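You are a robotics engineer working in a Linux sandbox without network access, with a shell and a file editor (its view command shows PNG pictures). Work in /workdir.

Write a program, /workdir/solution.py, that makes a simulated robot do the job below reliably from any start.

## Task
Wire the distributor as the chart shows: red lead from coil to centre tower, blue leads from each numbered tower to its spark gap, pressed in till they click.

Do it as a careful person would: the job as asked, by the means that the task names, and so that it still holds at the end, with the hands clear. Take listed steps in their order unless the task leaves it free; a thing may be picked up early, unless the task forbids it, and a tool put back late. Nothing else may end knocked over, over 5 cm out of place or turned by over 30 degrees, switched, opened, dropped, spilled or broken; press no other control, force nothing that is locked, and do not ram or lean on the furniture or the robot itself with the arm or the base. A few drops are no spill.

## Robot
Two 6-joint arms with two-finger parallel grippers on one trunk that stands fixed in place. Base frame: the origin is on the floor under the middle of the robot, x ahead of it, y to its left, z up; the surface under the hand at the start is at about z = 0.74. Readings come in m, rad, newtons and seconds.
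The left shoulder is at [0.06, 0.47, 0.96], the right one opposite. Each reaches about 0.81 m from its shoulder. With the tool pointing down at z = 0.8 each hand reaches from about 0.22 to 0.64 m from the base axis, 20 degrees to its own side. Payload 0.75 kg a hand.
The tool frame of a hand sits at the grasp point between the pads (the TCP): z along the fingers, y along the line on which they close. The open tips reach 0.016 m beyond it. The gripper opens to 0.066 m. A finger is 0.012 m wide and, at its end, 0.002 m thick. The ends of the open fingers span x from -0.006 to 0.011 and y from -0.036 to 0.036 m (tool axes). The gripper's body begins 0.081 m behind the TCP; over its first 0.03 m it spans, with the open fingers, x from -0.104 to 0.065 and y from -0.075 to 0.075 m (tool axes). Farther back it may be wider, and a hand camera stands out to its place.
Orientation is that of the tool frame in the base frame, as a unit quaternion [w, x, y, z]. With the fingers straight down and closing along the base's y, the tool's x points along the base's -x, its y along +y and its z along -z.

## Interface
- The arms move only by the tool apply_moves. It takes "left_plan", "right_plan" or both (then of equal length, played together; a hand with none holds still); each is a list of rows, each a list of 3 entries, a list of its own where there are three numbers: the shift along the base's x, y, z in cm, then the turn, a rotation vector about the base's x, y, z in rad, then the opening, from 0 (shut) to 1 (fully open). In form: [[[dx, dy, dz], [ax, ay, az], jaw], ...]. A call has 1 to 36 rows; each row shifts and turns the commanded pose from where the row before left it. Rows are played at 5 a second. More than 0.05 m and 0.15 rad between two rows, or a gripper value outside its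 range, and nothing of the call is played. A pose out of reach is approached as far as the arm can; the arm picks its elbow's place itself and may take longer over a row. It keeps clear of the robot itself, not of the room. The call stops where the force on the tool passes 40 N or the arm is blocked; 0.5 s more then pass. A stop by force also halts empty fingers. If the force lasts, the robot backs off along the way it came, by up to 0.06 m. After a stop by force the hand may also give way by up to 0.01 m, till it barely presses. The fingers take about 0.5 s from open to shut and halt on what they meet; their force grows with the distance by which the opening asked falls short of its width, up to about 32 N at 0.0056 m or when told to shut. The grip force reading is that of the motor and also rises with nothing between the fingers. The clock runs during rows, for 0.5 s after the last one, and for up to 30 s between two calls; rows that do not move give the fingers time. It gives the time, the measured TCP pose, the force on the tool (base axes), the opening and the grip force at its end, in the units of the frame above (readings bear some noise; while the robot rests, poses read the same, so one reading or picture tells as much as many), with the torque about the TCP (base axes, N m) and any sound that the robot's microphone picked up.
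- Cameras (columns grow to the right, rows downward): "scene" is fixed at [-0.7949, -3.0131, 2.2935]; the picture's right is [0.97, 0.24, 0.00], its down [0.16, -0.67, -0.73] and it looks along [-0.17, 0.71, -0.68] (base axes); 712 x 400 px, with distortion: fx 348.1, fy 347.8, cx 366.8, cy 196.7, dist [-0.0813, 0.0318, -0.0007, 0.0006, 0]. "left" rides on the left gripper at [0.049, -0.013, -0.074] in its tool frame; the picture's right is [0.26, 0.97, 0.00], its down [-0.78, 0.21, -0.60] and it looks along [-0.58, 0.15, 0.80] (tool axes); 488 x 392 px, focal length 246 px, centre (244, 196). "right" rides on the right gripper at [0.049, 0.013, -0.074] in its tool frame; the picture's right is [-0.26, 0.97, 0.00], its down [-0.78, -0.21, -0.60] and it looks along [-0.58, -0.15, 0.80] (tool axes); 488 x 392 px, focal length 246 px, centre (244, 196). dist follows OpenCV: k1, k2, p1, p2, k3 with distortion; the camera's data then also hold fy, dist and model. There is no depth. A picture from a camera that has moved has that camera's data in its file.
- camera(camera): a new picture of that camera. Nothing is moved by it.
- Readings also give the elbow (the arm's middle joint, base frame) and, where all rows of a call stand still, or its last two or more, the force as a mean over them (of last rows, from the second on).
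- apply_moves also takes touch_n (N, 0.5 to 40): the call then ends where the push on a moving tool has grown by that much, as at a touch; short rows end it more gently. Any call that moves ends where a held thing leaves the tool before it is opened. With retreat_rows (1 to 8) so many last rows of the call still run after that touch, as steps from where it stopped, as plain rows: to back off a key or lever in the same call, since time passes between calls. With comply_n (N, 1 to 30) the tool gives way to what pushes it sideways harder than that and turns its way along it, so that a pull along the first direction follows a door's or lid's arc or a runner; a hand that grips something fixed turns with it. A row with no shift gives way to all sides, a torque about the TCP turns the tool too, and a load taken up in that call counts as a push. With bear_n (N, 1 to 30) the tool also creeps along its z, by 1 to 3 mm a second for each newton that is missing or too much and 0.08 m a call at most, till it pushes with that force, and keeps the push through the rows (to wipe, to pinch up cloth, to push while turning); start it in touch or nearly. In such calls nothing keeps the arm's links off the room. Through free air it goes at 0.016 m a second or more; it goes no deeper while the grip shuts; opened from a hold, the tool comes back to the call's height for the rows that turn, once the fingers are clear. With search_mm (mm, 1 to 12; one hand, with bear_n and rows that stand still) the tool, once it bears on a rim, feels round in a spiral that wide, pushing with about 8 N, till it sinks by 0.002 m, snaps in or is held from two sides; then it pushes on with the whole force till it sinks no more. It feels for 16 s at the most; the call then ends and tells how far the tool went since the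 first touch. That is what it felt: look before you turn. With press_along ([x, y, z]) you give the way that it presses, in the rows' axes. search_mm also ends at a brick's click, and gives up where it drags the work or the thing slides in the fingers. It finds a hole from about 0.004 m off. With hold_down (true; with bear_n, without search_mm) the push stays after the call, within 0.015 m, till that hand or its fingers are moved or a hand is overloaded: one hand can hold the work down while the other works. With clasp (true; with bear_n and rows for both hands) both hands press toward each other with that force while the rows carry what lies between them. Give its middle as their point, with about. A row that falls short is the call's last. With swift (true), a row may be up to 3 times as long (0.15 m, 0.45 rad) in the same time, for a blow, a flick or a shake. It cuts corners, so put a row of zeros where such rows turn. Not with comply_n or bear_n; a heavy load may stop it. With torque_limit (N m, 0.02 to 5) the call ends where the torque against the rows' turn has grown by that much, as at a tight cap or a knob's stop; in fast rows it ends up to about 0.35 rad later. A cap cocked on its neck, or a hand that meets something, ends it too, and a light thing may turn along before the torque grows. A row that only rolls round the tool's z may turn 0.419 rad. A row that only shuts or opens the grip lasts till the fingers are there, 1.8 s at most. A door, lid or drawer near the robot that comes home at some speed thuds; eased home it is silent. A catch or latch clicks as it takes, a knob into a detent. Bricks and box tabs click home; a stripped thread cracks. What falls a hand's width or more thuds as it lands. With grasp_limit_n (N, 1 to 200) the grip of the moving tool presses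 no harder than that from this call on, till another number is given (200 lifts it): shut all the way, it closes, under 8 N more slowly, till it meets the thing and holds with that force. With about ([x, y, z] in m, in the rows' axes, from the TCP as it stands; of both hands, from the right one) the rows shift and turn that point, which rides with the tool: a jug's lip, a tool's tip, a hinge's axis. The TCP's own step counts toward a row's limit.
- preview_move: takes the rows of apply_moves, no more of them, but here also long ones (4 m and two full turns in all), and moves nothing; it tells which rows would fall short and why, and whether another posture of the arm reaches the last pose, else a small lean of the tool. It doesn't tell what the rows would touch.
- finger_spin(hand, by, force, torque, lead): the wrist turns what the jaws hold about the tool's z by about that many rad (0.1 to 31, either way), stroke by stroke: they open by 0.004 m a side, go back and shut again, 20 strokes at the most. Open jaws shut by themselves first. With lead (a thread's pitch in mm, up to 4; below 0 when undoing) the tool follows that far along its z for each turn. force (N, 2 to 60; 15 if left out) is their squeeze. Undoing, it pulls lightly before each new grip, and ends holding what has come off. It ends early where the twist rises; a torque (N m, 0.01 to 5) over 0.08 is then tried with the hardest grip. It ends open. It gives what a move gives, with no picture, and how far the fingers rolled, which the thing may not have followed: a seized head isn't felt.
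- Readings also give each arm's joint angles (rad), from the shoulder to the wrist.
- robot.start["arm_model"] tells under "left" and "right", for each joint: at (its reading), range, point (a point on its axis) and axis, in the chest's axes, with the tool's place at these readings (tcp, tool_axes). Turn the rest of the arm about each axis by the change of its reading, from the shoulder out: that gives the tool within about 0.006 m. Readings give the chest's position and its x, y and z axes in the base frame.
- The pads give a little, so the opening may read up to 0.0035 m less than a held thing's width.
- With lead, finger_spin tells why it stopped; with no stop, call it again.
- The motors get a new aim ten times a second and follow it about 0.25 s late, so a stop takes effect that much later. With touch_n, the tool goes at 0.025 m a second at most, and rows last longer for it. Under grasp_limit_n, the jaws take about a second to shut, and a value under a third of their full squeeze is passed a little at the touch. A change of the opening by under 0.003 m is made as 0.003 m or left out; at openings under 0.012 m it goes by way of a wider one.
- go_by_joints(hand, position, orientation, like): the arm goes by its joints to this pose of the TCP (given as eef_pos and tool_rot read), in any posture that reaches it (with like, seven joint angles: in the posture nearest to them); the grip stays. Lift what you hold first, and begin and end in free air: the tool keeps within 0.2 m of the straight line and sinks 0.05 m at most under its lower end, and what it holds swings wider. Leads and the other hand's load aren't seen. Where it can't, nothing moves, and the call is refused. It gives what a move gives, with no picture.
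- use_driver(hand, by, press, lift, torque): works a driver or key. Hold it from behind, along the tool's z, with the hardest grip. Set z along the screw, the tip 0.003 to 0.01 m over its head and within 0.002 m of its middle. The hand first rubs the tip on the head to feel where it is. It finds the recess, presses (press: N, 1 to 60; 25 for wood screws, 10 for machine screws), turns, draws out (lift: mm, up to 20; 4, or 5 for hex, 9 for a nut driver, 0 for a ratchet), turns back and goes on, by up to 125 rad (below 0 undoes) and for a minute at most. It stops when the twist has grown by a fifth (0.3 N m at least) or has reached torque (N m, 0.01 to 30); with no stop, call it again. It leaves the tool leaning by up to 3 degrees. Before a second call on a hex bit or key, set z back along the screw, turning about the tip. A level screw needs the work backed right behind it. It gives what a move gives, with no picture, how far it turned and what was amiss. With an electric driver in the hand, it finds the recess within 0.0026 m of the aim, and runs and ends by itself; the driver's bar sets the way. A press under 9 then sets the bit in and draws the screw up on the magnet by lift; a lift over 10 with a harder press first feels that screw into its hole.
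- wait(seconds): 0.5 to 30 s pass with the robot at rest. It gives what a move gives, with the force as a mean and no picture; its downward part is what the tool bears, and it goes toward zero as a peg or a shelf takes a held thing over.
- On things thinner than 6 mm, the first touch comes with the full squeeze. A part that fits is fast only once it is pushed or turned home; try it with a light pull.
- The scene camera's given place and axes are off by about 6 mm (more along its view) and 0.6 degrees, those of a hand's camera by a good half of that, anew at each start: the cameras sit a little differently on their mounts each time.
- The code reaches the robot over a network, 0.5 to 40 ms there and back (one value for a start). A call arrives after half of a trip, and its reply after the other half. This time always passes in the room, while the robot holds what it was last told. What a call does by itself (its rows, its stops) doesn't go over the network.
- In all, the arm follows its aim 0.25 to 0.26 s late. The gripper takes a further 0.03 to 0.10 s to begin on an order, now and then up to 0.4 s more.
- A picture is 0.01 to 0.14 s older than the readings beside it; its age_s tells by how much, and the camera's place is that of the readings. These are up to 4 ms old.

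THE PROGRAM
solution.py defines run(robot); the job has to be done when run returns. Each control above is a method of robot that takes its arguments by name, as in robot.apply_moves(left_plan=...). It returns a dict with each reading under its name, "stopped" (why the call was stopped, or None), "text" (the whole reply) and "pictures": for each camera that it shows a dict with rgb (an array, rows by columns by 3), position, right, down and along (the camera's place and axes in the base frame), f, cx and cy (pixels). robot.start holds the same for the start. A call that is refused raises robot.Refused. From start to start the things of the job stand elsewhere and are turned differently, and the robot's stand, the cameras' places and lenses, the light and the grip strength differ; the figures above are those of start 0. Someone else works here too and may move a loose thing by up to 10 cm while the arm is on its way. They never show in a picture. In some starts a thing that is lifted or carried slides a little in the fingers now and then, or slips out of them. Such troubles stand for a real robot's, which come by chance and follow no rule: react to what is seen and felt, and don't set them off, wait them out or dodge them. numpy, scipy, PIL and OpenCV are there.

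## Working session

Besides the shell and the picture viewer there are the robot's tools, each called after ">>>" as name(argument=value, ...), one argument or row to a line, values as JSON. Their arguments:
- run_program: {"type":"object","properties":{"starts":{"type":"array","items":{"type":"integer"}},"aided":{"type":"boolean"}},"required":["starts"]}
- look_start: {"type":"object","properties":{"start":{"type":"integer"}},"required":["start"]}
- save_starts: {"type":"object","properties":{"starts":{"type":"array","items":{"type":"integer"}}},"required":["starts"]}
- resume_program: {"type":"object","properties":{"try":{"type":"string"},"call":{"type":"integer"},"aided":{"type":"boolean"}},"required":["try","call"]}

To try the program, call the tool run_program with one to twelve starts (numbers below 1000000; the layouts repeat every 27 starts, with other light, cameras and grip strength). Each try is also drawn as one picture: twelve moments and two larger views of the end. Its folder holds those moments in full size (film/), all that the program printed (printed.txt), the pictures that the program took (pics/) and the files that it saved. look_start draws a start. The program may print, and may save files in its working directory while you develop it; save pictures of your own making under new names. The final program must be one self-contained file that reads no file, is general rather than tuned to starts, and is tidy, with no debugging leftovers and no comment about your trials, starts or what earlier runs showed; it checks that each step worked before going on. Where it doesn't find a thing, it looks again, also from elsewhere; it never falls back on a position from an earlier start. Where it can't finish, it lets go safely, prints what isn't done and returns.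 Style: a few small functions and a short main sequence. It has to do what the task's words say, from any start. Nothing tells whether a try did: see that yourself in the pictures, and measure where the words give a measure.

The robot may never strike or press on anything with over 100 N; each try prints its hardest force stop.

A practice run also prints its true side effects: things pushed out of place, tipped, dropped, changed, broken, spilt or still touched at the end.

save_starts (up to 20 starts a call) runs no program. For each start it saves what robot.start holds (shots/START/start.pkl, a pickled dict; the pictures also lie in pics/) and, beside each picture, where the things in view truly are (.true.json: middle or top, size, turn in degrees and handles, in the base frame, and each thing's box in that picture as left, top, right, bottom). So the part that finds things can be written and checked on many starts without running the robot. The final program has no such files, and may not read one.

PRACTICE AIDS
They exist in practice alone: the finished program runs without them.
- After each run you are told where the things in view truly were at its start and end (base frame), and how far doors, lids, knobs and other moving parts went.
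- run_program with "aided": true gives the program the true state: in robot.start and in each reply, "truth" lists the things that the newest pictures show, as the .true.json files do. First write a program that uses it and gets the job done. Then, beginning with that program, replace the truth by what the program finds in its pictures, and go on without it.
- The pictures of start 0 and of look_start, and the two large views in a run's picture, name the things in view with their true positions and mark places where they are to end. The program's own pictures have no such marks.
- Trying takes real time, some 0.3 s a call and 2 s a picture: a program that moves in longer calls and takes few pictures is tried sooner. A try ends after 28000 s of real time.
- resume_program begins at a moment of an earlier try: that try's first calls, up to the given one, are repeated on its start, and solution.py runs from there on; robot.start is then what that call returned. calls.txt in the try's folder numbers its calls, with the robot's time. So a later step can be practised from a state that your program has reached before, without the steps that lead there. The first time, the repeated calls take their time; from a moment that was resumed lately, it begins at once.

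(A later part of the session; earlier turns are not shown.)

```bash
cd /workdir && cat src/d_boot.py src/e_arm.py
```

```text
# ---------------------------------------------------------------- the boots

# Distance from the pin's tip and radius, in mm: chamfer, pin, body, cone.
BOOT = np.array([(0, 1.6), (1.8, 3.2), (14, 3.2), (14, 8), (38, 8), (54, 4.2)]) * MM
PIN = 14 * MM
# Spots (along, across) that should be black, brass, cable and clear of black.
BLACK_SPOTS = np.array([(s, t) for s in (19, 25, 31, 37) for t in (-5, 0, 5)] + [(43, -3), (43, 3), (49, 0)]) * MM
BRASS_SPOTS = np.array([(s, t) for s in (3, 6, 9) for t in (-1.5, 1.5)]) * MM
CABLE_SPOTS = np.array([(58, 0), (61, 0), (64, 0)]) * MM
CLEAR_SPOTS = np.array([(s, t) for s in (3, 8) for t in (-7, 7)] + [(52, -8), (52, 8), (58, -7), (58, 7)]) * MM


def ramp(x, low, high):
    return np.clip((x - low) / (high - low), 0, 1)


def colour_maps(view):
    """How black, brass, red and blue each pixel is."""
    r, g, b = cv2.GaussianBlur(view.rgb, (0, 0), 0.8).transpose(2, 0, 1)
    top = np.maximum(np.maximum(r, g), b)
    light = np.percentile(top, 92)
    scale = top + 0.04
    black = ramp(top / light, 0.62, 0.42) * ramp((top - np.minimum(np.minimum(r, g), b)) / light, 0.16, 0.08)
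    brass = ramp((g - b) / scale, 0.14, 0.30) * ramp((r - g) / scale, 0.42, 0.30) * ramp((r - g) / scale, -0.04, 0.03)
    red = ramp((r - g) / scale, 0.25, 0.50)
    blue = ramp((b - r) / scale, 0.20, 0.45)
    return np.dstack([black, brass, red, blue])


def boot_scores(view, maps, tips, axes):
    """For each guess, how much it looks like a boot, and how red and how blue its cable is."""
    across = unit(np.cross(axes, tips - view.eye))

    def mean(spots):
        points = tips[:, None] + spots[:, :1] * axes[:, None] + spots[:, 1:] * across[:, None]
        return sample(maps, view.project(points)).mean(axis=1)

    cable = mean(CABLE_SPOTS)[:, 2:]
    score = (mean(BLACK_SPOTS)[:, 0] * (0.2 + 0.8 * mean(BRASS_SPOTS)[:, 1]) * (0.7 + 0.3 * cable.max(axis=1))
             * (1 - 0.4 * mean(CLEAR_SPOTS)[:, 0]))
    return score, cable


class Boot:
    """A boot by its pin's tip and its axis, which points from the tip to the cable."""

    def __init__(self, tip, axis, colour=None):
        self.tip, self.axis, self.colour = tip, unit(axis), colour

    def at(self, distance):
        return self.tip + distance * self.axis

    def edges(self, eye):
        parts = []
        for (s0, r0), (s1, r1), count in zip(BOOT[[0, 1, 3, 4]], BOOT[[1, 2, 4, 5]], (1, 6, 9, 7)):
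            parts += flanks(eye, self.at(s0), self.axis, s1 - s0, r0, r1, count)
        across = unit(np.cross(self.axis, eye - self.tip))
        near = np.cross(across, self.axis)
        for (s, r), count in zip(BOOT[[0, 3, 5]], (4, 9, 5)):
            side = 1 if s > PIN or (eye - self.at(s)) @ self.axis > 0 else -1
            a = np.linspace(-1, 1, count)[:, None]
            parts.append((self.at(s) + r * (side * np.cos(a) * near + np.sin(a) * across),
                          np.cos(a) * across - side * np.sin(a) * near))
        return joined(parts)

    def moved(self, step):
        middle, axis = self.at(0.027) + step[:3], turn(step[3:]) @ self.axis
        return Boot(middle - 0.027 * axis, axis, self.colour)

    def fitted(self, views, belief, reaches=(5, 4, 3, 2, 2)):
        """Fits the outline to the views' edges; belief(boot) gives what else is known, in standard deviations.

        Blur and the fingers falsify the boot's width, so that is left free and its length tells the range.
        """
        boot, swell = self, 0.04
        for reach in reaches:
            marks = []
            for view in views:
                points, tangents = boot.edges(view.eye)
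                arms = points - boot.at(0.027)
                radial = arms - np.outer(arms @ boot.axis, boot.axis)
                pixels, normals, inside = view.outline(points + swell * radial, tangents)
                found, weight = view.nearest_edges(pixels, normals, reach)
                marks.append((view, arms, radial, found, normals, weight * inside))

            def misses(x):
                middle, spin = boot.at(0.027) + x[:3], turn(x[3:6])
                return np.concatenate([((view.project(middle + (arms + x[6] * radial) @ spin.T) - found) * normals).sum(axis=1)
                                       for view, arms, radial, found, normals, _ in marks])

            def costs(x):
                miss = misses(x)
                return np.r_[np.sqrt(weights) * miss / (1 + (miss * 4 / reach) ** 2) ** 0.4,
                             belief(boot.moved(x[:6])), x[3:6], (x[6] - 0.04) / 0.08]

            weights = np.concatenate([mark[-1] for mark in marks])
            x = least_squares(costs, np.r_[np.zeros(6), swell], x_scale=[1e-3] * 3 + [0.03] * 4, max_nfev=8).x
            agree = float(weights @ (np.abs(misses(x)) < 0.8)) / len(weights)
            boot, swell = boot.moved(x[:6]), x[6]
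        boot.agree, boot.swell = agree, swell
        return boot


def best_boots(view, middles, axes, least=0.3):
    """The boots that the view shows, out of all pairs of these middles and axes, best first."""
    maps = colour_maps(view)
    pixels = view.project(middles)
    middles = middles[((pixels > 0) & (pixels < view.size)).all(axis=1)]
    middles = middles[maps[..., 0][tuple(view.project(middles).astype(int).T[::-1])] > 0.5]
    guesses = []
    for axis in axes:
        for part in np.array_split(middles, len(middles) // 20000 + 1) if len(middles) else []:
            score, cable = boot_scores(view, maps, part - 0.027 * axis, np.tile(axis, (len(part), 1)))
            guesses += [(score[i], part[i], axis, cable[i]) for i in np.flatnonzero(score > least)]
    boots = []
    for score, middle, axis, (red, blue) in sorted(guesses, key=lambda guess: -guess[0]):
        boot = Boot(middle - 0.027 * axis, axis, "red" if red > blue else "blue")
        boot.score = score
        if all(np.linalg.norm(view.ray(view.project(boot.at(s))) - unit(other.at(s) - view.eye))
               > 0.011 / np.linalg.norm(middle - view.eye) for other in boots for s in (0.007, 0.027)):
            boots.append(boot)
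    return boots


def grid(centre, *steps):
    """Points around a centre; each further argument is a step vector and how many steps to go either way."""
    points = centre[None]
    for vector, count in steps:
        points = (points[:, None] + np.arange(-count, count + 1)[:, None] * vector).reshape(-1, 3)
    return points


# ---------------------------------------------------------------- the arms

UPPER_ARM, FOREARM, HAND = np.array([0.06, 0, 0.3]), 0.3, 0.2
TIPS = np.array([0.01, 0, 0.015])
JOINT_LOW = np.array([-3.0, -1.75, 0.36, -2.75, 0.14, -2.9])
JOINT_HIGH = np.array([3.0, 1.2, 3.0, 2.75, 2.15, 2.9])
SLACK = np.array([0.003, 0.0145, 0.0075, 0.005, 0.005, 0.004])    # how far friction lets a joint trail its aim
SAG = np.array([0, 0.021, 0.007, 0, 0, 0])                        # how far the weight takes it past its aim
STIFFNESS = np.array([300, 240, 260, 90, 90, 90])                 # N m per rad
FULL_OPENING = 0.066
# Balls that fill a finger and the rest of the left hand: x, y, z in the tool's frame and radius, in mm.
FINGER = np.array([(6, 1, 13, 2.5), (0, 1, 13, 2.5), (9, 3, 1, 3.5), (-2, 3, 1, 3.5), (13, 4.5, -13, 5), (-6, 4.5, -14, 5),
                   (16, 6, -25, 6.5), (-12, 6, -28, 6.5), (19, 7.5, -36, 8), (23, 9, -49, 10), (-20, 9, -50, 10),
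                   (0, 9, -52, 10), (12, 10, -70, 12), (-12, 10, -70, 12)]) * MM
PALM = np.array([*[(0, y, -105, 27) for y in (-48, -24, 0, 24, 48)], (0, 0, -150, 35), (0, 0, -200, 35),
                 (54, -13, -88, 23), (-45, 0, -120, 18), (-80, 0, -110, 26)]) * MM


class Arm:
    """One arm, moved in joint space; q holds its joint angles, corrected by the calibration."""

    def __init__(self, robot, name):
        self.robot, self.name, self.side = robot, name, 1 if name == "left" else -1
        self.shoulder = np.array([0.06, 0.47 * self.side, 0.96])
        self.signs = np.array([-self.side, 1, 1, -self.side, 1, -self.side])
        self.errors = np.zeros(12)                                # joint zeros, camera's shift, camera's turn
        self.read(robot.start if f"{name}_width" in robot.start else robot.wait(seconds=0.5))
        self.aim, self.lag = self.reading - SAG, np.zeros(6)
        self.opening = self.width
        self.mount = self.held = None

    def read(self, reply):
        self.reply = reply
        self.reading = np.array(reply[f"{self.name}_joint angles"])[[0, 1, 3, 4, 5, 6]] * self.signs
        self.width = reply[f"{self.name}_width"]

    @property
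    def q(self):
        return self.reading + self.errors[:6]

    def pose(self, q=None):
        q = self.q if q is None else q
        upper = turn(EZ * q[0]) @ turn(EY * q[1])
        fore = upper @ turn(EY * q[2])
        axes = fore @ turn(EZ * q[3]) @ turn(EY * q[4]) @ turn(EZ * q[5])
        return self.shoulder + upper @ UPPER_ARM + FOREARM * fore[:, 2] + HAND * axes[:, 2], axes

    def stretch(self, point, axes):
        return np.linalg.norm(point - HAND * axes[:, 2] - self.shoulder)

    def solve(self, point, axes):
        """The joint angles for a tool pose, or None. The wrist is always bent the same way, so it never flips."""
        wrist, span, upper = point - HAND * axes[:, 2] - self.shoulder, self.stretch(point, axes), np.linalg.norm(UPPER_ARM)
        if not 0.15 < span < 0.602:
            return None
        crook = np.arctan2(UPPER_ARM[0], UPPER_ARM[2])
        shoulder = np.arccos(wrist[2] / span) - np.arccos((upper ** 2 + span ** 2 - FOREARM ** 2) / (2 * upper * span)) - crook
        elbow = np.pi - np.arccos((upper ** 2 + FOREARM ** 2 - span ** 2) / (2 * upper * FOREARM)) + crook
        m = (turn(EZ * bearing(wrist)) @ turn(EY * (shoulder + elbow))).T @ axes
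        q = np.array([bearing(wrist), shoulder, elbow, np.arctan2(m[1, 2], m[0, 2]),
                      np.arccos(np.clip(m[2, 2], -1, 1)), np.arctan2(m[2, 1], -m[2, 0])])
        return q if (q > JOINT_LOW).all() and (q < JOINT_HIGH).all() else None

    def place(self, offset, q=None):
        """Where a point is that rides with the tool."""
        point, axes = self.pose(q)
        return point + axes @ offset

    def jacobian(self, offset, q=None, joints=6):
        """How a point that rides with the tool moves with each joint."""
        q = self.q if q is None else q
        return (np.array([self.place(offset, q + step) for step in 1e-5 * np.eye(6)[:joints]]) - self.place(offset, q)).T / 1e-5

    def path(self, start, goal, speed=1.0):
        """Joint angles on the way between two: the wrist turns evenly while the fingertips go straight."""
        count = int(np.abs(goal - start) @ [0.6, 0.6, 0.4, 0.2, 0.3, 0.1] / (0.025 * speed)) + 1
        first, last = self.place(TIPS, start), self.place(TIPS, goal)
        path = []
        for share in (1 - np.cos(np.linspace(0, np.pi, count + 1)[1:])) / 2:
            q = start + share * (goal - start)
            for _ in range(3):
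                slope = self.jacobian(TIPS, q, 3)
                miss = first + share * (last - first) - self.place(TIPS, q)
                q[:3] += np.linalg.solve(slope.T @ slope + 0.002 * np.eye(3), slope.T @ miss)
            path.append(np.clip(q, JOINT_LOW, JOINT_HIGH))
        return path[:-1] + [goal]

    def command(self, steps, rest=1):
        """Plays steps of the joints' aims, one row each unless a step is too long for that."""
        rows, jaw = [], float(np.clip(self.opening / FULL_OPENING, 0, 1))
        for step in list(steps) + [np.zeros(6)] * rest:
            parts = int(np.abs(step) @ [0.8, 0.8, 0.5, 0.35, 0.35, 0.35] / 0.045) + 1
            for _ in range(parts):
                (p0, r0), (p1, r1) = self.pose(self.aim), self.pose(self.aim + step / parts)
                self.aim = self.aim + step / parts
                rows.append([(100 * (p1 - p0)).tolist(), turn_of(r1 @ r0.T).tolist(), jaw])
        self.heard = ""
        for first in range(0, len(rows), 36):
            self.read(self.robot.apply_moves(**{f"{self.name}_plan": rows[first:first + 36]}))
            self.heard += " ".join(line for line in self.reply["text"].splitlines() if line.startswith("heard"))
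            if self.reply["stopped"] or "commanded pose is now" in self.reply["text"]:
                self.aim, self.lag = self.reading.copy(), np.minimum(SAG, SLACK)
                raise Trouble(f"the {self.name} arm did not get through its move ({self.reply['stopped']})")

    def take_up(self, change):
        """The step of the aims that makes this change of the joints in spite of their slack."""
        slack = np.where(np.abs(change) > 2e-4, SLACK * np.sign(change) - self.lag, 0)
        self.lag = self.lag + slack
        return change + slack

    def move(self, q, speed=1.0):
        self.command([self.take_up(step) for step in np.diff([self.q, *self.path(self.q, q, speed)], axis=0)])

    def reset(self, point, axes):
        """Goes to a pose in free air from any posture, and so learns exactly where the joints are aimed."""
        q, (*xyz, w) = self.solve(point, axes), Rotation.from_matrix(axes).as_quat()
        self.read(self.robot.go_by_joints(hand=self.name, position=point.tolist(), orientation=[w, *xyz],
                                          like=np.insert(q * self.signs, 2, 0).tolist()))
        self.aim = q
        self.lag = np.clip(q + SAG - self.reading, -SLACK, SLACK)

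    def go(self, point, axes=None, speed=1.0, within=0.006):
        q = self.solve(point, self.pose()[1] if axes is None else axes)
        if q is None:
            raise Trouble(f"the {self.name} arm can't reach {point.round(2)}")
        for _ in range(3):
            self.move(q, speed)
            if np.linalg.norm(self.pose()[0] - point) < within:
                break

    def shift(self, vector, offset=np.zeros(3)):
        """A small move of a point that rides with the tool, made by the three big joints alone."""
        change = np.r_[np.linalg.solve(self.jacobian(offset)[:, :3], vector), 0, 0, 0]
        self.move(self.q + change, 0.5)

    def grip(self, opening):
        self.opening = opening
        self.command([], rest=3)

    def camera_pose(self, reading, errors):
        point, axes = self.pose(reading + errors[:6])
        return point + axes @ (self.mount[0] + errors[6:9]), axes @ turn(errors[9:]) @ self.mount[1]

    def look(self):
        view = View(self.robot.camera(camera=self.name)["pictures"][self.name])
        if self.mount is None:
            w, *xyz = self.reply[f"{self.name}_tool_rot"]
            axes = Rotation.from_quat([*xyz, w]).as_matrix()
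            self.mount = axes.T @ (view.eye - self.reply[f"{self.name}_eef_pos"]), axes.T @ view.axes
        view.eye, view.axes = self.camera_pose(self.reading, self.errors)
        return view

    def seen_pose(self, view):
        """The tool's pose as it follows from a view whose camera pose has been corrected."""
        axes = view.axes @ (turn(self.errors[9:]) @ self.mount[1]).T
        return view.eye - axes @ (self.mount[0] + self.errors[6:9]), axes

    def watch_pose(self, point, heading, pitch, distance):
        """A tool pose that shows a point just beyond the fingertips."""
        axes = tool_axes(heading, pitch)
        return point - axes @ (np.array([0.0485, -0.013 * self.side, -0.074])
                               + distance * unit(np.array([-0.3, 0.1 * self.side, 0.95]))), axes

    def balls(self, point, axes, opening):
        """The hand as balls: centres and radii."""
        fingers = FINGER + [0, opening / 2, 0, 0]
        balls = np.vstack([fingers, fingers * [1, -1, 1, 1], PALM * [1, self.side, 1, 1]])
        return point + balls[:, :3] @ axes.T, balls[:, 3]
```

```bash
cd /workdir && cat src/f_bench.py src/g_steps.py
```

```text
# ---------------------------------------------------------------- the bench

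# Further things to keep clear of, as boxes in the board's frame: the vacuum can and the chart's place.
KEEP_OUT = np.array([[(24, -82, 50), (73, -30, 100)], [(150, -350, 0), (400, 350, 270)]]) * MM


class Bench:
    """The arms, the board and the sockets that hold a boot."""

    def __init__(self, robot):
        self.left, self.right = Arm(robot, "left"), Arm(robot, "right")
        self.board, self.sightings, self.plugged = None, [], []

    def clearances(self, centres, radii=0.0):
        """How far each ball is from the board, the boots in it and the chart."""
        p = self.board.local(centres)[:, None]
        boots = [(*SOCKETS[name][:2], 0, SOCKETS[name][2] + height, radius, radius)
                 for name in self.plugged for height, radius in ((27, 8), (42, 5))]
        parts = np.vstack([ROUND_PARTS, np.reshape(boots, (-1, 6)) * MM])
        to_parts = np.maximum(np.linalg.norm(p[..., :2] - parts[:, :2], axis=2) - parts[:, 4:].mean(axis=1), 0) ** 2
        to_parts = np.sqrt(to_parts + np.maximum(p[..., 2] - parts[:, 3], 0) ** 2)
        boxes = np.vstack([BOXES, KEEP_OUT])
        to_boxes = np.linalg.norm(np.maximum(np.maximum(boxes[:, 0] - p, p - boxes[:, 1]), 0), axis=2)
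        return np.minimum(to_parts.min(axis=1), to_boxes.min(axis=1)) - radii

    def strain(self, arm, point, axes, opening, room=0.006):
        """How awkward a tool pose is: 0 when it is easy, above 10 when it is out of the question."""
        q = arm.solve(point, axes)
        if q is None:
            return 100.0
        centres, radii = arm.balls(point, axes, opening)
        clear = min(self.clearances(centres, radii).min(), (centres[:, 2] - radii).min() - TABLE + room + 0.002)
        return float(4 * ramp(arm.stretch(point, axes), 0.575, 0.602) + 3 * ramp(abs(q[4]), 0.35, 0.05)
                     + 8 * max(0.0, 1 - clear / room) ** 2)

    def park(self, arm):
        arm.opening = FULL_OPENING
        arm.go(np.array([0.24, 0.47 * arm.side, 1.04]), tool_axes(-0.3 * arm.side, 15 * DEG), 1.5, 0.03)

    def calibrate(self):
        """Fits the board's place, the joints' zeros and the cameras' mounts to all sightings of the board."""
        spread = np.tile(np.repeat([0.04, 0.002, 0.004], [6, 3, 3]), 2)

        def misfit(x):
            board, errors = Board(*x[:3]), {self.left: x[3:15], self.right: x[15:]}
            rows = []
            for arm, reading, eye, axes in self.sightings:
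                model_eye, model_axes = arm.camera_pose(reading, errors[arm])
                rows += [(board.world(eye) - model_eye) / MM, turn_of(board.axes @ axes @ model_axes.T) / (0.2 * DEG)]
            return np.r_[np.concatenate(rows), x[3:] / spread, x[2] / 0.2]

        start = np.r_[self.board.origin[:2], self.board.yaw, self.left.errors, self.right.errors]
        x = least_squares(misfit, start, loss="soft_l1", f_scale=2, x_scale=0.01, max_nfev=15).x
        self.board, self.left.errors, self.right.errors = Board(*x[:3]), x[3:15], x[15:]

    def find_board(self, arm):
        """Looks for the board without knowing where it is, from several places if need be."""
        for y, heading in ((0.16, -20), (0.05, -10), (0.28, -25), (-0.05, -25)):
            arm.go(np.array([0.26, y * arm.side, 1.06]), tool_axes(heading * arm.side * DEG, 8 * DEG), 1.5, 0.03)
            view = arm.look()
            agree, eye, axes = search_board(view)
            if agree > 280:
                if self.board is None:
                    yaw = turn_of(view.axes @ axes.T)[2]
                    self.board = Board(*(view.eye - turn(EZ * yaw) @ eye)[:2], yaw)
                self.sightings.append((arm, arm.reading, eye, axes))
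                return self.calibrate()
        raise Trouble("the board is nowhere to be seen")

    def survey(self):
        """Finds the board, and calibrates each arm by looking at it from several sides."""
        for arm in (self.left, self.right):
            self.park(arm)
        for arm in (self.left, self.right):
            self.find_board(arm)
            for heading, pitch, distance in ((50, -10, 0.36), (35, 30, 0.31), (5, 50, 0.31), (45, 55, 0.30), (80, 45, 0.32)):
                pose = arm.watch_pose(self.board.world(np.array([0, 0, 0.08])),
                                      self.board.yaw - heading * arm.side * DEG, pitch * DEG, distance)
                if self.strain(arm, *pose, FULL_OPENING, 0.04) < 7:
                    arm.go(*pose, 1.5, 0.03)
                    view = arm.look()
                    _, pixels, normals = self.board.edges(view)
                    (du, dv), _ = view.best_shift(pixels, normals, 30)
                    view.axes = view.axes @ turn(np.array([dv, -du, 0]) / view.f)
                    if self.board.align(view, (8, 6, 5, 4, 3, 2, 2)) > 230:
                        self.sightings.append((arm, arm.reading, self.board.local(view.eye), self.board.axes.T @ view.axes))
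                        self.calibrate()
            self.park(arm)

    def close_look(self, arm):
        """A view from near the board, with the camera's pose corrected by the board's edges."""
        view = arm.look()
        points, pixels, normals = self.board.edges(view)
        view.agree = 0
        if len(points) > 30:
            (du, dv), _ = view.best_shift(pixels, normals, 12)
            distance = np.median((points - view.eye) @ view.axes[:, 2])
            view.eye = view.eye - view.axes @ np.array([du, dv, 0]) * distance / view.f
            view.agree = self.board.align(view, (5, 4, 3, 2, 2), 0.002, 0.008)
        return view


# ---------------------------------------------------------------- taking a boot

TILT = 38 * DEG        # the fingers slant toward the pin, so that the camera sees it and the hand clears the posts
GRIP_AT = 0.0265       # from the pin's tip


def grip_pose(boot, toward, tilt, depth):
    """The tool pose that takes a boot from a given side; the boot's axis passes depth beyond the TCP."""
    toward = unit(toward - (toward @ boot.axis) * boot.axis)
    z = np.cos(tilt) * toward - np.sin(tilt) * boot.axis
    x = -np.cos(tilt) * boot.axis - np.sin(tilt) * toward
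    return boot.at(GRIP_AT) - depth * z, np.c_[x, np.cross(z, x), z]


def carried(boot, point, axes):
    return Boot(point + axes @ boot.tip, axes @ boot.axis, boot.colour)


def in_tool(boot, point, axes):
    return Boot((boot.tip - point) @ axes, boot.axis @ axes, boot.colour)


def fan(axis, across, step, count):
    return [turn(unit(across) * step * k) @ axis for k in range(-count, count + 1)]


def refind(view, boot, spread, belief, others=()):
    """Finds a boot again near where it is expected; None if it isn't there."""
    sight = unit(boot.at(0.027) - view.eye)
    across = unit(np.cross(boot.axis, sight))
    count = int(spread / 0.002)
    middles = grid(boot.at(0.027), (across * 0.002, count), (np.cross(sight, across) * 0.002, count), (sight * 0.008, 1))
    guesses = best_boots(view, middles, fan(boot.axis, sight, 5 * DEG, 3), 0.2)[:3]
    guesses = [Boot(guess.tip, guess.axis, boot.colour) for guess in guesses] + [boot]
    fits = [guess.fitted([view, *others], belief) for guess in guesses]
    best = max(fits, key=lambda fit: fit.agree - np.linalg.norm(fit.at(0.027) - boot.at(0.027)) * 5)
    return best if best.agree > 0.45 else None


def measure_held(arm, view):
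    """Where the boot sits in the fingers now."""
    if not 0.011 < arm.width < 0.019:
        arm.held = None
        raise Trouble("the boot has left the fingers")
    point, axes = arm.seen_pose(view)
    before = carried(arm.held, point, axes)

    def belief(boot):
        return np.r_[(boot.at(GRIP_AT) - point) @ axes[:, 1] / 0.003, (boot.tip - before.tip) / 0.003,
                     (boot.axis - before.axis) / 0.03]

    boot = refind(view, before, 0.012, belief)
    if boot is None:
        raise Trouble("the boot can't be made out between the fingers")
    arm.held = in_tool(boot, point, axes)
    return boot


def shut_on(arm, boot, pose):
    """Shuts the fingers on a boot that lies between them."""
    arm.grip(0)
    arm.held = in_tool(boot, *pose)
    arm.held.tip[1] = 0
    measure_held(arm, arm.look())


def lying(boot):
    return [boot.axis[2] / 0.06, (boot.at(0.027)[2] - TABLE - 0.008) / 0.006]


def boots_on_table(bench, arm, colour=None):
    """Looks over the table on this arm's side."""
    boots = []
    arm.opening = FULL_OPENING
    for offset in (0.44, 0.29, 0.14):
        y = np.clip(bench.board.origin[1] + offset * arm.side, -0.52, 0.52)
        arm.go(np.array([0.22, y, 1.02]), tool_axes(0, 6 * DEG), 1.5, 0.02)
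        view = arm.look()
        middles = grid(np.array([0.38, y, TABLE + 0.009]), (EX * 0.003, 75), (EY * 0.003, 90))
        for guess in best_boots(view, middles, [level(a) for a in np.arange(0, 360, 10) * DEG], 0.25):
            boot = guess.fitted([view], lying, (3, 2, 2))
            if boot.agree > 0.55:
                boots.append(boot)
    distinct = []
    for boot in sorted(boots, key=lambda b: -b.agree):
        if all(np.linalg.norm(boot.at(0.027) - other.at(0.027)) > 0.013 for other in distinct):
            distinct.append(boot)
    return distinct


def table_grip(boot, tilt):
    """The grip on a lying boot that brings the fingertips just down to the table."""
    depth = 0.016 + 0.006 * np.tan(abs(tilt)) - 0.007 / np.cos(tilt)
    return grip_pose(boot, -EZ, tilt, depth)


def pick_up(bench, arm, boot, tilt, opening):
    """Takes a boot from the table and lifts it."""
    point, axes = table_grip(boot, tilt)
    arm.opening = 0.05
    arm.go(point + 0.16 * EZ, axes, 1.5, 0.03)
    for height, spread, arm.opening in ((0.07, 0.02, 0.05), (0.025, 0.008, opening)):
        arm.go(point + height * EZ, axes, 1, 0.004)
        boot = refind(arm.look(), boot, spread, lying)
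        if boot is None:
            raise Trouble("the boot is no longer where it lay")
        point, axes = table_grip(boot, tilt)
    arm.go(point + 0.012 * EZ, axes, 0.5, 0.0015)
    arm.shift(point - arm.pose()[0])
    shut_on(arm, boot, (point, axes))
    arm.go(point + 0.06 * EZ, axes, 0.6, 0.02)


# ---------------------------------------------------------------- plugging it in

def plug_pose(held, tip, heading):
    """The tool pose that stands the held boot upright with its tip at this point."""
    forward = unit(np.cross(EY, held.axis))
    forward *= np.sign(forward[2])
    axes = np.c_[level(heading), level(heading + np.pi / 2), EZ] @ np.c_[forward, np.cross(held.axis, forward), held.axis].T
    return tip - axes @ held.tip, axes


def best_heading(bench, arm, held, name, wish):
    """The heading from which the hand best reaches a socket, and how awkward that is."""
    top = bench.board.socket(name)

    def cost(heading):
        return (max(bench.strain(arm, *plug_pose(held, top - PIN * EZ, heading), 0.022),
                    bench.strain(arm, *plug_pose(held, top + 0.015 * EZ, heading), 0.016))
                + abs(heading - bench.board.yaw - wish) / (20 * DEG))

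    heading = min(bench.board.yaw + wish + np.arange(-50, 51, 5) * DEG, key=cost)
    return heading, cost(heading)


def pin_offset(bench, arm, name):
    """From the socket's mouth to the pin's tip."""
    view = bench.close_look(arm)
    boot = measure_held(arm, view)
    if view.agree < 30:
        raise Trouble(f"the {name} can't be made out")
    note('  off', (boot.tip - bench.board.socket(name)) / MM, boot.axis[:2] / DEG, view.agree, boot.agree)
    return boot.tip - bench.board.socket(name)


def lower(arm, distance):
    """Lets the pin down by the shoulder alone."""
    change = np.zeros(6)
    change[1] = -distance / arm.jacobian(arm.held.tip)[2, 1]
    step = arm.take_up(change)
    step[[0, 2]] = -arm.lag[[0, 2]]
    arm.lag[[0, 2]] = 0
    arm.command([step - change] + [change / 3] * 3)


def enter(bench, arm, name):
    """Sets the pin lightly on the socket and slides it, by sight, till it has dropped into the hole."""
    for _ in range(3):
        for _ in range(5):
            offset = pin_offset(bench, arm, name)
            swing = arm.jacobian(arm.held.tip)[:, 1]
            miss = offset - 0.004 * swing / swing[2]
            if np.hypot(*miss[:2]) < 1.2 * MM and abs(miss[2]) < 2.5 * MM:
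                break
            arm.shift(-miss, arm.held.tip)
        note('lower')
        lower(arm, offset[2] + 0.007)
        for _ in range(7):
            offset = pin_offset(bench, arm, name)
            aside = np.hypot(*offset[:2])
            if offset[2] < -2.5 * MM and aside < 2.5 * MM:
                return
            if aside > 7 * MM:
                break
            arm.shift(np.r_[-offset[:2], -0.002 - max(offset[2], 0)], arm.held.tip)
        relax(arm)
        arm.shift(0.006 * EZ, arm.held.tip)
    raise Trouble(f"the pin did not find the {name}")


def relax(arm):
    """Takes the load off the hand without moving it."""
    arm.lag = np.zeros(6)
    arm.command([(arm.reading - SAG - arm.aim) / 3] * 3)


def press(arm):
    """Pushes straight down, ever harder, till the boot snaps in; then takes the load off again."""
    start_q, start_aim, start_lag = arm.q, arm.aim, arm.lag
    push = -arm.jacobian(arm.held.tip)[2] / STIFFNESS
    snapped = False
    try:
        arm.command([np.r_[0, SLACK[1:3] * np.sign(push[1:3]) - arm.lag[1:3], 0, 0, 0]], rest=0)
        for _ in range(14):
            step = 3 * push
            step[3:] += 0.7 * (start_q - arm.q)[3:]
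            arm.command([step / 2] * 2)
            note('  press', np.array(arm.reply[f'{arm.name}_contact_force']), ((arm.q - start_q) * 1e3).round(), arm.heard)
            if snapped:
                break
            snapped = bool("snap" in arm.heard or "click" in arm.heard)
            if np.linalg.norm(arm.reply[f"{arm.name}_contact_force"]) > 36:
                break
    except Trouble:
        snapped = snapped or "snap" in arm.heard or "click" in arm.heard
    relax(arm)
    return snapped


def let_go(arm, heading):
    """Opens the fingers a little and draws the hand straight back."""
    arm.grip(0.024)
    arm.held = None
    point, axes = arm.pose()
    arm.go(point - 0.03 * level(heading) + 0.012 * EZ, axes, 0.6, 0.02)
    arm.go(point - 0.09 * level(heading) + 0.03 * EZ, axes, 1, 0.02)


def plug(bench, arm, name, heading):
    top = bench.board.socket(name)
    for height in (0.025, 0.008):
        arm.go(*plug_pose(arm.held, top + height * EZ, heading), 0.6, 0.004)
        measure_held(arm, arm.look())
    enter(bench, arm, name)
    if not press(arm):
        raise Trouble(f"the boot did not snap into the {name}")
    note('seated', pin_offset(bench, arm, name) / MM)
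    bench.plugged.append(name)
    let_go(arm, heading)


# ---------------------------------------------------------------- the other end

def hanging_boot(bench, arm, name, heading):
    """Finds the loose boot of the lead that stands in this socket."""
    top = bench.board.socket(name)
    arm.opening = FULL_OPENING
    arm.go(*arm.watch_pose(top - 0.01 * EZ, heading, 52 * DEG, 0.19), 1, 0.02)
    view = bench.close_look(arm)
    ahead, left = level(heading), level(heading + np.pi / 2)
    middles = grid(top - 0.015 * EZ, (ahead * 0.015, 4), (left * 0.003, 30), (EZ * 0.003, 14))
    middles = middles[bench.clearances(middles) > 0.004]
    guesses = best_boots(view, middles, fan(EZ, ahead, 8 * DEG, 5), 0.2)[:5]
    fits = [guess.fitted([view], lambda boot: [boot.axis @ ahead / 0.15]) for guess in guesses]
    note('hanging', [(bench.board.local(b.tip) / MM, b.axis, round(b.agree, 2)) for b in fits])
    best = max(fits, key=lambda boot: boot.agree, default=None)
    if best is None or best.agree < 0.45:
        raise Trouble(f"the loose boot at the {name} can't be made out")
    return best, view


def take_hanging(bench, arm, boot, view, wish, tilt):
    def cost(heading):
        return bench.strain(arm, *grip_pose(boot, level(heading), tilt, 0.008), 0.03) + abs(heading - wish) / (20 * DEG)

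    heading = min(wish + np.arange(-60, 61, 5) * DEG, key=cost)
    note('take', heading / DEG, cost(heading))
    views = [view]
    for back, spread, arm.opening in ((0.06, 0.02, 0.05), (0.03, 0.008, 0.03)):
        point, axes = grip_pose(boot, level(heading), tilt, 0.008)
        arm.go(point - back * axes[:, 2], axes, 1, 0.004)
        view = bench.close_look(arm)
        before = boot
        boot = refind(view, boot, spread, lambda b: (b.axis - before.axis) / 0.15, views)
        if boot is None:
            raise Trouble("the loose boot is no longer where it hung")
        note('refound', bench.board.local(boot.at(0.027)) / MM, boot.axis, boot.agree)
        views.append(view)
    point, axes = grip_pose(boot, level(heading), tilt, 0.008)
    arm.go(point + arm.pose()[0] - arm.seen_pose(view)[0], axes, 0.5, 0.002)
    shut_on(arm, boot, (point, axes))
    return heading
```

```bash
cd /workdir && cat dev/x1.py dev/x2.py dev/tail.py dev/v.py dev/lib.py dev/feas.py
```

```text
def first_end(bench, arm, colour, side, name, wish):
    boots = boots_on_table(bench, arm)
    note([(b.colour, b.at(.027), bearing(b.axis) / DEG, b.agree) for b in boots])
    boots = [b for b in boots if b.colour == colour and b.tip[1] * arm.side > 0]
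    boot = max(boots, key=lambda b: -side * b.tip[1])
    pick_up(bench, arm, boot, TILT, 0.03); note('held', arm.held.tip / MM, arm.held.axis, arm.width)
    heading, cost = best_heading(bench, arm, arm.held, name, wish); note('heading', heading / DEG, cost)
    p, axes = arm.pose()
    arm.go(np.array([min(p[0], 0.33), p[1], 0.98]), axes, 1, 0.03)
    top = bench.board.socket(name)
    arm.go(*plug_pose(arm.held, np.r_[top[:2] - 0.16 * level(heading)[:2], 0.96], heading), 1, 0.03)
    arm.go(*plug_pose(arm.held, top + 0.06 * EZ, heading), 0.7, 0.03)
    plug(bench, arm, name, heading)
    return heading

def second_end(bench, arm, first, heading, name, wish):
    boot, view = hanging_boot(bench, arm, first, heading)
    took = take_hanging(bench, arm, boot, view, heading, TILT); note('held', arm.held.tip / MM, arm.held.axis, arm.width)
    heading, cost = best_heading(bench, arm, arm.held, name, wish); note('heading', heading / DEG, cost)
    top = bench.board.socket(name); tip = carried(arm.held, *arm.pose()).tip
    arm.go(*plug_pose(arm.held, np.r_[tip[:2], top[2] + 0.022], took), 0.7, 0.03)
    plug(bench, arm, name, heading)
    p, axes = arm.pose(); arm.go(p - 0.07 * level(heading) + 0.03 * EZ, axes, 1, 0.03)
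    arm.opening = FULL_OPENING; arm.grip(FULL_OPENING); bench.close_look(arm)

def overview(bench, arm):
    arm.go(*arm.watch_pose(bench.board.world(np.array([0, 0, .17])), -arm.side * 60 * DEG, 60 * DEG, .42), 1.5, .03); bench.close_look(arm)

def run(robot):
    bench = Bench(robot); bench.survey(); L, R = bench.left, bench.right
    note('board', bench.board.origin, bench.board.yaw / DEG, len(bench.sightings), L.errors[:6] / DEG, L.errors[6:9] / MM, R.errors[:6] / DEG, R.errors[6:9] / MM)
    for arm, colour, side, a, wa, b, wb in ((L, 'red', -1, 'coil', -40, 'centre tower', -30), (L, 'blue', 1, 'gap 1', -55, 'tower 1', -30),
                                    (R, 'blue', -1, 'gap 2', 75, 'tower 2', 40), (R, 'blue', -1, 'gap 3', 75, 'tower 3', 50), (R, 'blue', -1, 'gap 4', 75, 'tower 4', 65)):
        note('=====', a)
        heading = first_end(bench, arm, colour, side, a, wa * DEG)
        note('=====', b)
        second_end(bench, arm, a, heading, b, wb * DEG)
        overview(bench, arm); bench.park(arm)

def run(robot):
    bench = Bench(robot); L, R = bench.left, bench.right
    note(robot.start['arm_model']['left'])
    for arm in (L, R):
        arm.reset(np.array([0.24, 0.47 * arm.side, 1.04]), tool_axes(-0.3 * arm.side, 15 * DEG)); note('reset', ((arm.reading - arm.aim) * 1e3).round(), arm.reply['time'], arm.reply['text'][:100].replace('\n', ' '))
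    bench.survey()
    for p, h, pitch in (((.5, .1, 1.0), -30, 45), ((.55, 0, 1.0), -40, 52), ((.35, .2, .9), -70, 52), ((.3, .3, .85), 0, -38)):
        q = L.solve(np.array(p), tool_axes(h * DEG, pitch * DEG))
        if q is None: note('none'); continue
        L.move(q, 1.5); note('at', q, 'miss', ((L.q - q) * 1e3).round())
        for s in (1, -1):
            L.move(L.q + s * .06, .5); note('   r-aim', s, ((L.reading - L.aim) * 1e3).round())
    L.opening = .016; L.go(np.array([.30, .05, 1.02]), tool_axes(-60 * DEG, 52 * DEG)); L.grip(.016)
    pl, al = L.pose(); pickle.dump((pl, al), open('hand.pkl', 'wb'))
    for h, pitch, d in ((30, 70, .3), (70, 80, .3), (110, 70, .3), (40, 30, .33), (20, 95, .3)):
        pose = R.watch_pose(pl - .07 * al[:, 2], h * DEG, pitch * DEG, d)
        if bench.strain(R, *pose, .066, .02) < 10: R.go(*pose, 1.5); R.look(); note('looked', h, pitch)

# ---- development only
import pickle, sys, traceback
np.set_printoptions(precision=3, suppress=True, linewidth=220, floatmode='maxprec')
LOG = []; CALLS = [0]; TRUTH = [None]; VIEWS = []
def fmt(x):
    if isinstance(x, np.ndarray): return str(x.round(1 if np.abs(x).max() > 1.5 else 3))
    if isinstance(x, (float, np.floating)): return f'{x:.2f}'
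    if isinstance(x, (list, tuple)): return '(' + ' '.join(map(fmt, x)) + ')'
    return str(x)
OUT = open('notes.txt', 'w')
def note(*a):
    OUT.write(f'c{CALLS[0]} p{len(LOG) - 1} ' + ' '.join(map(fmt, a)) + '\n'); OUT.flush()
class Spy:
    def __init__(s, robot): s.robot = robot; s.start = robot.start; s.Refused = robot.Refused
    def __getattr__(s, k):
        def f(**kw):
            CALLS[0] += 1; r = getattr(s.robot, k)(**kw); TRUTH[0] = r.get('truth')
            extra = [l[:150] for l in r['text'].split('\n') if not l.startswith(('left_', 'right_', 'chest', 'time', 'stops so far')) and 'joints allow' not in l]
            if k == 'camera': s.last = r['pictures'][kw['camera']]
            elif extra or r['stopped']: note('!!', extra)
            return r
        return f
_look = Arm.look
def look(self):
    v = _look(self); rgb = self.robot.last['rgb']
    LOG.append(dict(jpg=cv2.imencode('.jpg', rgb, [1, 97])[1], arm=self.name, tag=sys._getframe(1).f_code.co_name + '/' + sys._getframe(2).f_code.co_name, eye0=v.eye, axes0=v.axes, f=v.f,
                    reading=self.reading, errors=self.errors, mount=self.mount, truth=TRUTH[0], call=CALLS[0], width=self.width, fits=[], view=v.__dict__,
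                    board=None if BENCH[0].board is None else (*BENCH[0].board.origin[:2], BENCH[0].board.yaw)))
    v.log = LOG[-1]
    for old in LOG[:-6]:
        if 'view' in old: d = old.pop('view'); old.update(eye=d['eye'], axes=d['axes'])
    return v
Arm.look = look
_fitted = Boot.fitted
def fitted(self, views, *a, **k):
    b = _fitted(self, views, *a, **k); views[0].log['fits'].append((b.tip, b.axis, b.agree)); return b
Boot.fitted = fitted
BENCH = [None]
_init = Bench.__init__
def init(self, robot): BENCH[0] = self; _init(self, robot)
Bench.__init__ = init
_run = run
def run(robot):
    try: _run(Spy(robot))
    except Exception: note(traceback.format_exc()[-600:]); print(traceback.format_exc()[-400:])
    for old in LOG:
        if 'view' in old: d = old.pop('view'); old.update(eye=d['eye'], axes=d['axes'])
    pickle.dump(LOG, open('log.pkl', 'wb'))
# usage: v.py RUN idx[,idx|a-b...] cols scale
from lib import *
def load(d):
    d=sorted(glob.glob(f'/workdir/runs/{d}*'))[-1] if d!='-' else sorted(glob.glob('/workdir/runs/*'))[-1]
    return pickle.load(open(d+'/log.pkl','rb'))
def view(l,fitted=True):
    A=l['axes' if fitted else 'axes0']
    return View(dict(rgb=cv2.imdecode(l['jpg'],1),f=l['f'],cx=244,cy=196,position=l['eye' if fitted else 'eye0'],right=A[:,0],down=A[:,1],along=A[:,2]))
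if __name__=='__main__':
    log=load(sys.argv[1]); ids=[]
    for a in sys.argv[2].split(','): ids+=list(range(int(a.split('-')[0]),min(int(a.split('-')[-1])+1,len(log))))
    k=float(sys.argv[4]) if len(sys.argv)>4 else 1; ims=[]
    for i in ids:
        l=log[i]; v=view(l); im=canvas(v,max(k,1),f"{i}{l['arm'][0]} {l['tag']}")
        if l['board'] and not np.allclose(l['eye'],l['eye0']): dots(im,v,Board(*l['board']).edges(v)[0])
        for tip,axis,ag in l['fits']:
            if ag>.4 or len(l['fits'])<3:
                dots(im,v,Boot(tip,axis).edges(v.eye)[0],(255,255,0)); u,w=pix(im,v,tip)[0]; cv2.putText(im,f'{ag*100:.0f}',(u+6,w+10),0,.45,(0,0,255),1)
        ims.append(im)
    mont(ims,'/workdir/pics/a.png',int(sys.argv[3]),min(k,1))
import sys,pickle,time,glob,json; sys.path[:0]=['/workdir/dev','/workdir']
exec(''.join(open(f).read() for f in sorted(glob.glob('/workdir/src/[a-y]_*.py'))))
from mont import mont
np.set_printoptions(precision=3,suppress=True,linewidth=170)
def canvas(v,k=1,tag=''):
    im=cv2.resize(np.ascontiguousarray((v.rgb*255).astype(np.uint8)[::-1,::-1,::-1]),None,fx=k,fy=k,interpolation=cv2.INTER_CUBIC)
    cv2.putText(im,tag,(3,16),0,0.55,(0,255,255),2); return im
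def pix(im,v,P):
    k=im.shape[1]/488; return [(int((487.5-u)*k),int((391.5-w)*k)) for u,w in np.clip(v.project(np.atleast_2d(P)),-2000,2000)]
def dots(im,v,P,c=(0,255,0)):
    for u,w in pix(im,v,P):
        if im.shape[1]>600: cv2.circle(im,(u,w),1,c,-1)
        elif 0<=u<im.shape[1] and 0<=w<im.shape[0]: im[w,u]=c
def mark(im,v,b,text=''):
    a,c=pix(im,v,[b.tip,b.at(.054)]); cv2.line(im,a,c,(0,255,0) if b.colour=='blue' else (255,0,255),1); cv2.circle(im,a,3,(0,255,255)); cv2.putText(im,text,(a[0]-10,a[1]+14),0,0.4,(0,0,255))
from lib import *
lay=pickle.load(open('/workdir/dev/layouts.pkl','rb'))
def mkarm(side):
    a=Arm.__new__(Arm); a.side=side; a.name='left' if side>0 else 'right'; a.shoulder=np.array([.06,.47*side,.96]); a.errors=np.zeros(12); a.reading=np.array([-.7*side,.3,1.8,0,1,0]); a.held=None; return a
def mkbench(i):
    b=Bench.__new__(Bench); b.left,b.right=mkarm(1),mkarm(-1); o=lay[i][0]; b.board=Board(o[0],o[1],0); b.plugged=[]; return b
HELD=Boot(np.array([.0208,0,.025]),np.array([-.788,0,-.616]))

def held(tilt,depth=.009,at=.0265):
    b=Boot(np.zeros(3),EZ); z=np.array([np.cos(tilt),0,-np.sin(tilt)]); return in_tool(b,b.at(at)-depth*z,grip_pose(b,EX,tilt,depth)[1])
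def code(b,arm,pose,op):
    if arm.stretch(*pose)>.602: return ' '
    c,r=arm.balls(*pose,op); cl=min(b.clearances(c,r).min(),(c[:,2]-r).min()-TABLE)
    if cl<0: return 'X'
    q=arm.solve(*pose)
    if q is None or q[4]<.2: return 'w'
    if arm.stretch(*pose)>.593: return 'r'
    return str(min(9,int(cl/MM)))
H=np.arange(-120,121,5); org=np.array([lay[i][0][:2] for i in range(27)])
ids=[int(np.argmin(org@d)) for d in ([1,1],[1,-1],[-1,1],[-1,-1])]
def table(name,side,plugged,tilts,hang=None,ids=ids):
    print(name,'LR'[side<0],plugged,hang)
    for i in ids:
        b=mkbench(i); b.plugged=plugged; arm=b.left if side>0 else b.right; s=str(org[i].round(2)).ljust(14)
        for t in tilts:
            if hang is None: f=lambda h:plug_pose(held(t*DEG),b.board.socket(name)-PIN*EZ,h); op=.022
            else:
                boot=Boot(b.board.world(np.array(hang[:3])*MM),EZ+.22*level(hang[3]*DEG)); boot.tip=boot.tip-.027*boot.axis
                f=lambda h:grip_pose(boot,level(h),t*DEG,.009); op=.028
            s+=f' {t}:'+''.join(code(b,arm,f(h*DEG),op) for h in H)
        print(s)
if __name__=='__main__':
    print(' '*14+('    '+''.join('|' if h%30==0 else ' ' for h in H))*3)
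    K,C='coil','centre tower'; T=lambda n:f'tower {n}'; G=lambda n:f'gap {n}'
    table(K,1,[K],(30,38,45),(26,80,126,-120)); table(C,1,[K],(30,38,45))
    table(T(1),1,[K,C],(30,38,45)); table(T(1),1,[K,C,T(2)],(30,38,45))
    table(T(2),-1,[K,C],(22,30,38)); table(T(3),-1,[K,C,T(1),T(2)],(22,30,38)); table(T(4),-1,[K,C,T(1),T(2),T(3),G(3)],(22,30,38))
```

```bash
cd /workdir && ls runs | tail -20 && ls runs/016_start5 && cat runs/016_start5/notes.txt | cut -c1-220 | head -150; ls pics | head -50
```

```text
003_start0
004_start4
005_start4
006_start4
007_start4
008_start4
008_start5
008_start6
009_start4
010_start4
011_start4
012_start4
013_start4
014_start4
015_start4
016_start4
016_start5
016_start7
017_start7
calls.txt
film
film.png
log.pkl
notes.txt
pics
printed.txt
solution.py
c41 p9 !! (right hand out of reach, approached as far as the arm can: row 8 (row 8: the arm can't take that pose from this posture; short by 0.007 m and 0.035 ra)
c47 p9 board [0.479 0.04  0.74 ] 0.24 10 [-0.6 -0.   0.3  2.   0.5 -0.6] [-0.1  1.3  3.6] [ 0.4  0.3 -0.5 -1.2  1.5 -1.1] [-2.4 -0.5  0.4]
c47 p9 ===== coil
c54 p12 ((blue [0.322 0.378 0.747] 21.21 0.96) (red [0.301 0.233 0.746] 14.49 0.94) (blue [0.306 0.419 0.747] 21.25 0.92) (red [0.287 0.273 0.745] 15.32 0.91))
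c65 p15 held [20.5 -0.3 27.3] [-0.783  0.017 -0.622] 0.02
c65 p15 heading -54.76 0.75
c76 p18   off [ 1.4 -0.   8.9] [-0.307 -0.244] 160.31 0.78
c78 p19   off [ 0.7 -0.5  3.8] [-0.076 -0.225] 171.28 0.79
c78 p19 lower
c80 p20   off [ 0.2 -0.  -3.9] [0.35  0.049] 184.89 0.67
c82 p20   press [-2.9  1.7  6.6] [ 2.  6. -2. -2.  4.  3.] 
c83 p20   press [ 4.4 -3.4  7. ] [ 0.  7. -2.  7.  0. -7.] 
c84 p20   press [-0.4  0.4 10.2] [ 0. 11.  0. -9. -3.  7.] 
c85 p20   press [ 5.  -3.8 11.9] [-1. 11. -2.  3. -3. -4.] 
c86 p20   press [ 0.8 -0.1 16.8] [-1. 13. -2. -2. -5.  5.] 
c87 p20   press [ 6.3 -4.  17.2] [ 0. 13. -2.  0. -3. -2.] 
c88 p20   press [ 8.9 -6.9 17. ] [ 2. 18. -2. -5.  0.  5.] 
c89 p20 !! (heard: snap)
c89 p20   press [11.7 -8.2 17.7] [ 0. 20. -4.  0.  0.  3.] heard: snap
c90 p20   press [10.2 -8.1 23.8] [ 0. 21. -4.  5. -1. -9.] 
c92 p21   off [ -0.5   0.6 -14.4] [ 0.971 -0.676] 190.90 0.50
c92 p21 seated [ -0.5   0.6 -14.4]
c95 p21 ===== centre tower
c97 p22 hanging (([19.1 93.9 99.1] [-0.173 -0.098  0.98 ] 0.75) ([ 24.4 159.3 134.3] [-0.116 -0.133  0.984] 0.31))
c97 p22 take -74.76 1.98
c99 p23 refound [ 13.9  92.  126. ] [-0.177 -0.068  0.982] 0.76
c101 p24 refound [ 14.1  91.6 125.8] [-0.176 -0.075  0.982] 0.76
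c104 p25 held [20.8  0.3 23. ] [-0.8   -0.013 -0.6  ] 0.02
c104 p25 heading -24.76 0.52
c111 p28   off [ 0.2 -0.2  8.3] [-0.047  0.121] 126.92 0.83
c113 p29   off [-0.3 -1.   4.8] [ 0.358 -0.053] 136.00 0.82
c113 p29 lower
c115 p30   off [ 0.1 -0.1 -3.4] [-0.019 -0.449] 135.17 0.69
c117 p30   press [-2.6  2.4  6. ] [  0.   7.   0.   5.   0. -10.] 
c118 p30   press [ 3.3 -3.6  5.7] [ 0.  7.  0. -2.  0.  2.] 
c119 p30   press [ 3.8 -2.5 10.5] [0. 8. 0. 0. 2. 2.] 
c120 p30   press [ 6.6 -6.4 10.5] [  0.  14.   1.  12.   2. -14.] 
c121 p30 !! (heard: snap)
c121 p30   press [ 9.  -7.4 12.3] [  0.  15.  -2. -11.   2.   7.] heard: snap
c122 p30   press [ 6.4 -6.6 14.5] [ 0. 17. -2.  5.  0. -9.] 
c124 p31   off [ -1.    0.6 -13.9] [ 0.628 -0.981] 114.60 0.52
c124 p31 seated [ -1.    0.6 -13.9]
c135 p33 ===== gap 1
c142 p36 ((blue [0.323 0.377 0.747] 21.28 0.96) (blue [0.308 0.42  0.747] 20.79 0.91))
c153 p39 held [20.6 -0.1 27.7] [-0.778  0.007 -0.629] 0.02
c153 p39 heading -69.76 0.75
c164 p42   off [-0.8  0.2  8.2] [-0.104  0.197] 186.01 0.75
c166 p43   off [ 1.8 -1.3  5.3] [ 0.078 -0.007] 175.21 0.75
c168 p44   off [ 0.7 -0.9  3.5] [0.243 0.017] 174.58 0.69
c168 p44 lower
c170 p45   off [-0.2  0.3 -3.9] [ 1.021 -0.617] 160.83 0.62
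c172 p45   press [ 1.7 -0.9  5.5] [ 0.  1.  0. -2.  2.  3.] 
c173 p45   press [ 5.5 -8.2  3.4] [-2.  7. -2. -7.  0.  7.] 
c174 p45   press [ 4.7 -5.   7.6] [ -3.   8.  -2. -11.  -4.  10.] 
c175 p45   press [  8.4 -10.5   9.3] [ -2.  10.  -5.  14.  -5. -19.] 
c176 p45   press [ 5.3 -7.4 13.2] [-2. 12. -5.  5. -5. -4.] 
c177 p45   press [  8.2 -11.   14.6] [-2. 12. -3. -2. -4.  7.] 
c178 p45   press [  8.4 -12.   12.8] [-2. 12. -3.  5. -2. -4.] 
c179 p45   press [ 10.1 -12.3  15.4] [ 0. 15. -3.  1.  0. -2.] 
c180 p45   press [ 12.1 -13.9  16.5] [ 0. 19. -3. -7.  2.  5.] 
c181 p45 !! (heard: snap)
c181 p45   press [ 12.2 -15.6  19.6] [-2. 19. -5. -7. -4.  0.] heard: snap
c182 p45   press [  8.8 -11.5  23.8] [ -2.  21.  -5. -11.  -5.  12.] 
c184 p46   off [ -0.3   1.2 -15. ] [ 0.276 -1.002] 121.26 0.49
c184 p46 seated [ -0.3   1.2 -15. ]
c187 p46 ===== tower 1
c189 p47 hanging (([-6.4 -7.9 82.8] [-0.083 -0.046  0.995] 0.37) ([-12.4  46.3  11.8] [0.199 0.093 0.976] 0.63) ([-140.6   -2.6   81.5] [0.395 0.002 0.918] 0.28))
c189 p47 take -54.76 2.21
c191 p48 refound [-8.1 50.  39.4] [0.157 0.129 0.979] 0.57
c193 p49 refound [-7.5 49.3 38.9] [0.17  0.112 0.979] 0.56
c198 p50 held [20.3 -0.1 25.3] [-0.797  0.007 -0.604] 0.02
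c198 p50 heading -69.76 3.72
c201 p50 !! (stopped in row 32 (left hand): the force on the tool passed its limit at 40 N (the readings are from after the stop); the commanded pose is now the me)
c201 p50 ile "solution.py", line 485, in move
    self.command([share * change + (total - change) * (i == 0) for i, share in enumerate(shares)])
    ~~~~~~~~~~~~^^^^^^^^^^^^^^^^^^^^^^^^^^^^^^^^^^^^^^^^^^^^^^^^^^^^^^^^^^^^^^^^^^^^^^^^^^^^^^^^^^
  File "solution.py", line 471, in command
    raise Trouble(f"the {self.name} arm did not get through its move ({self.reply['stopped']})")
<run_path>.Trouble: the left arm did not get through its move (stopped in row 32 (left hand): the force on the tool passed its limit at 40 N (the readings are from after the stop); the commanded pose is now the measured 

a.png
b.png
m0.png
m17.png
m6.png
```

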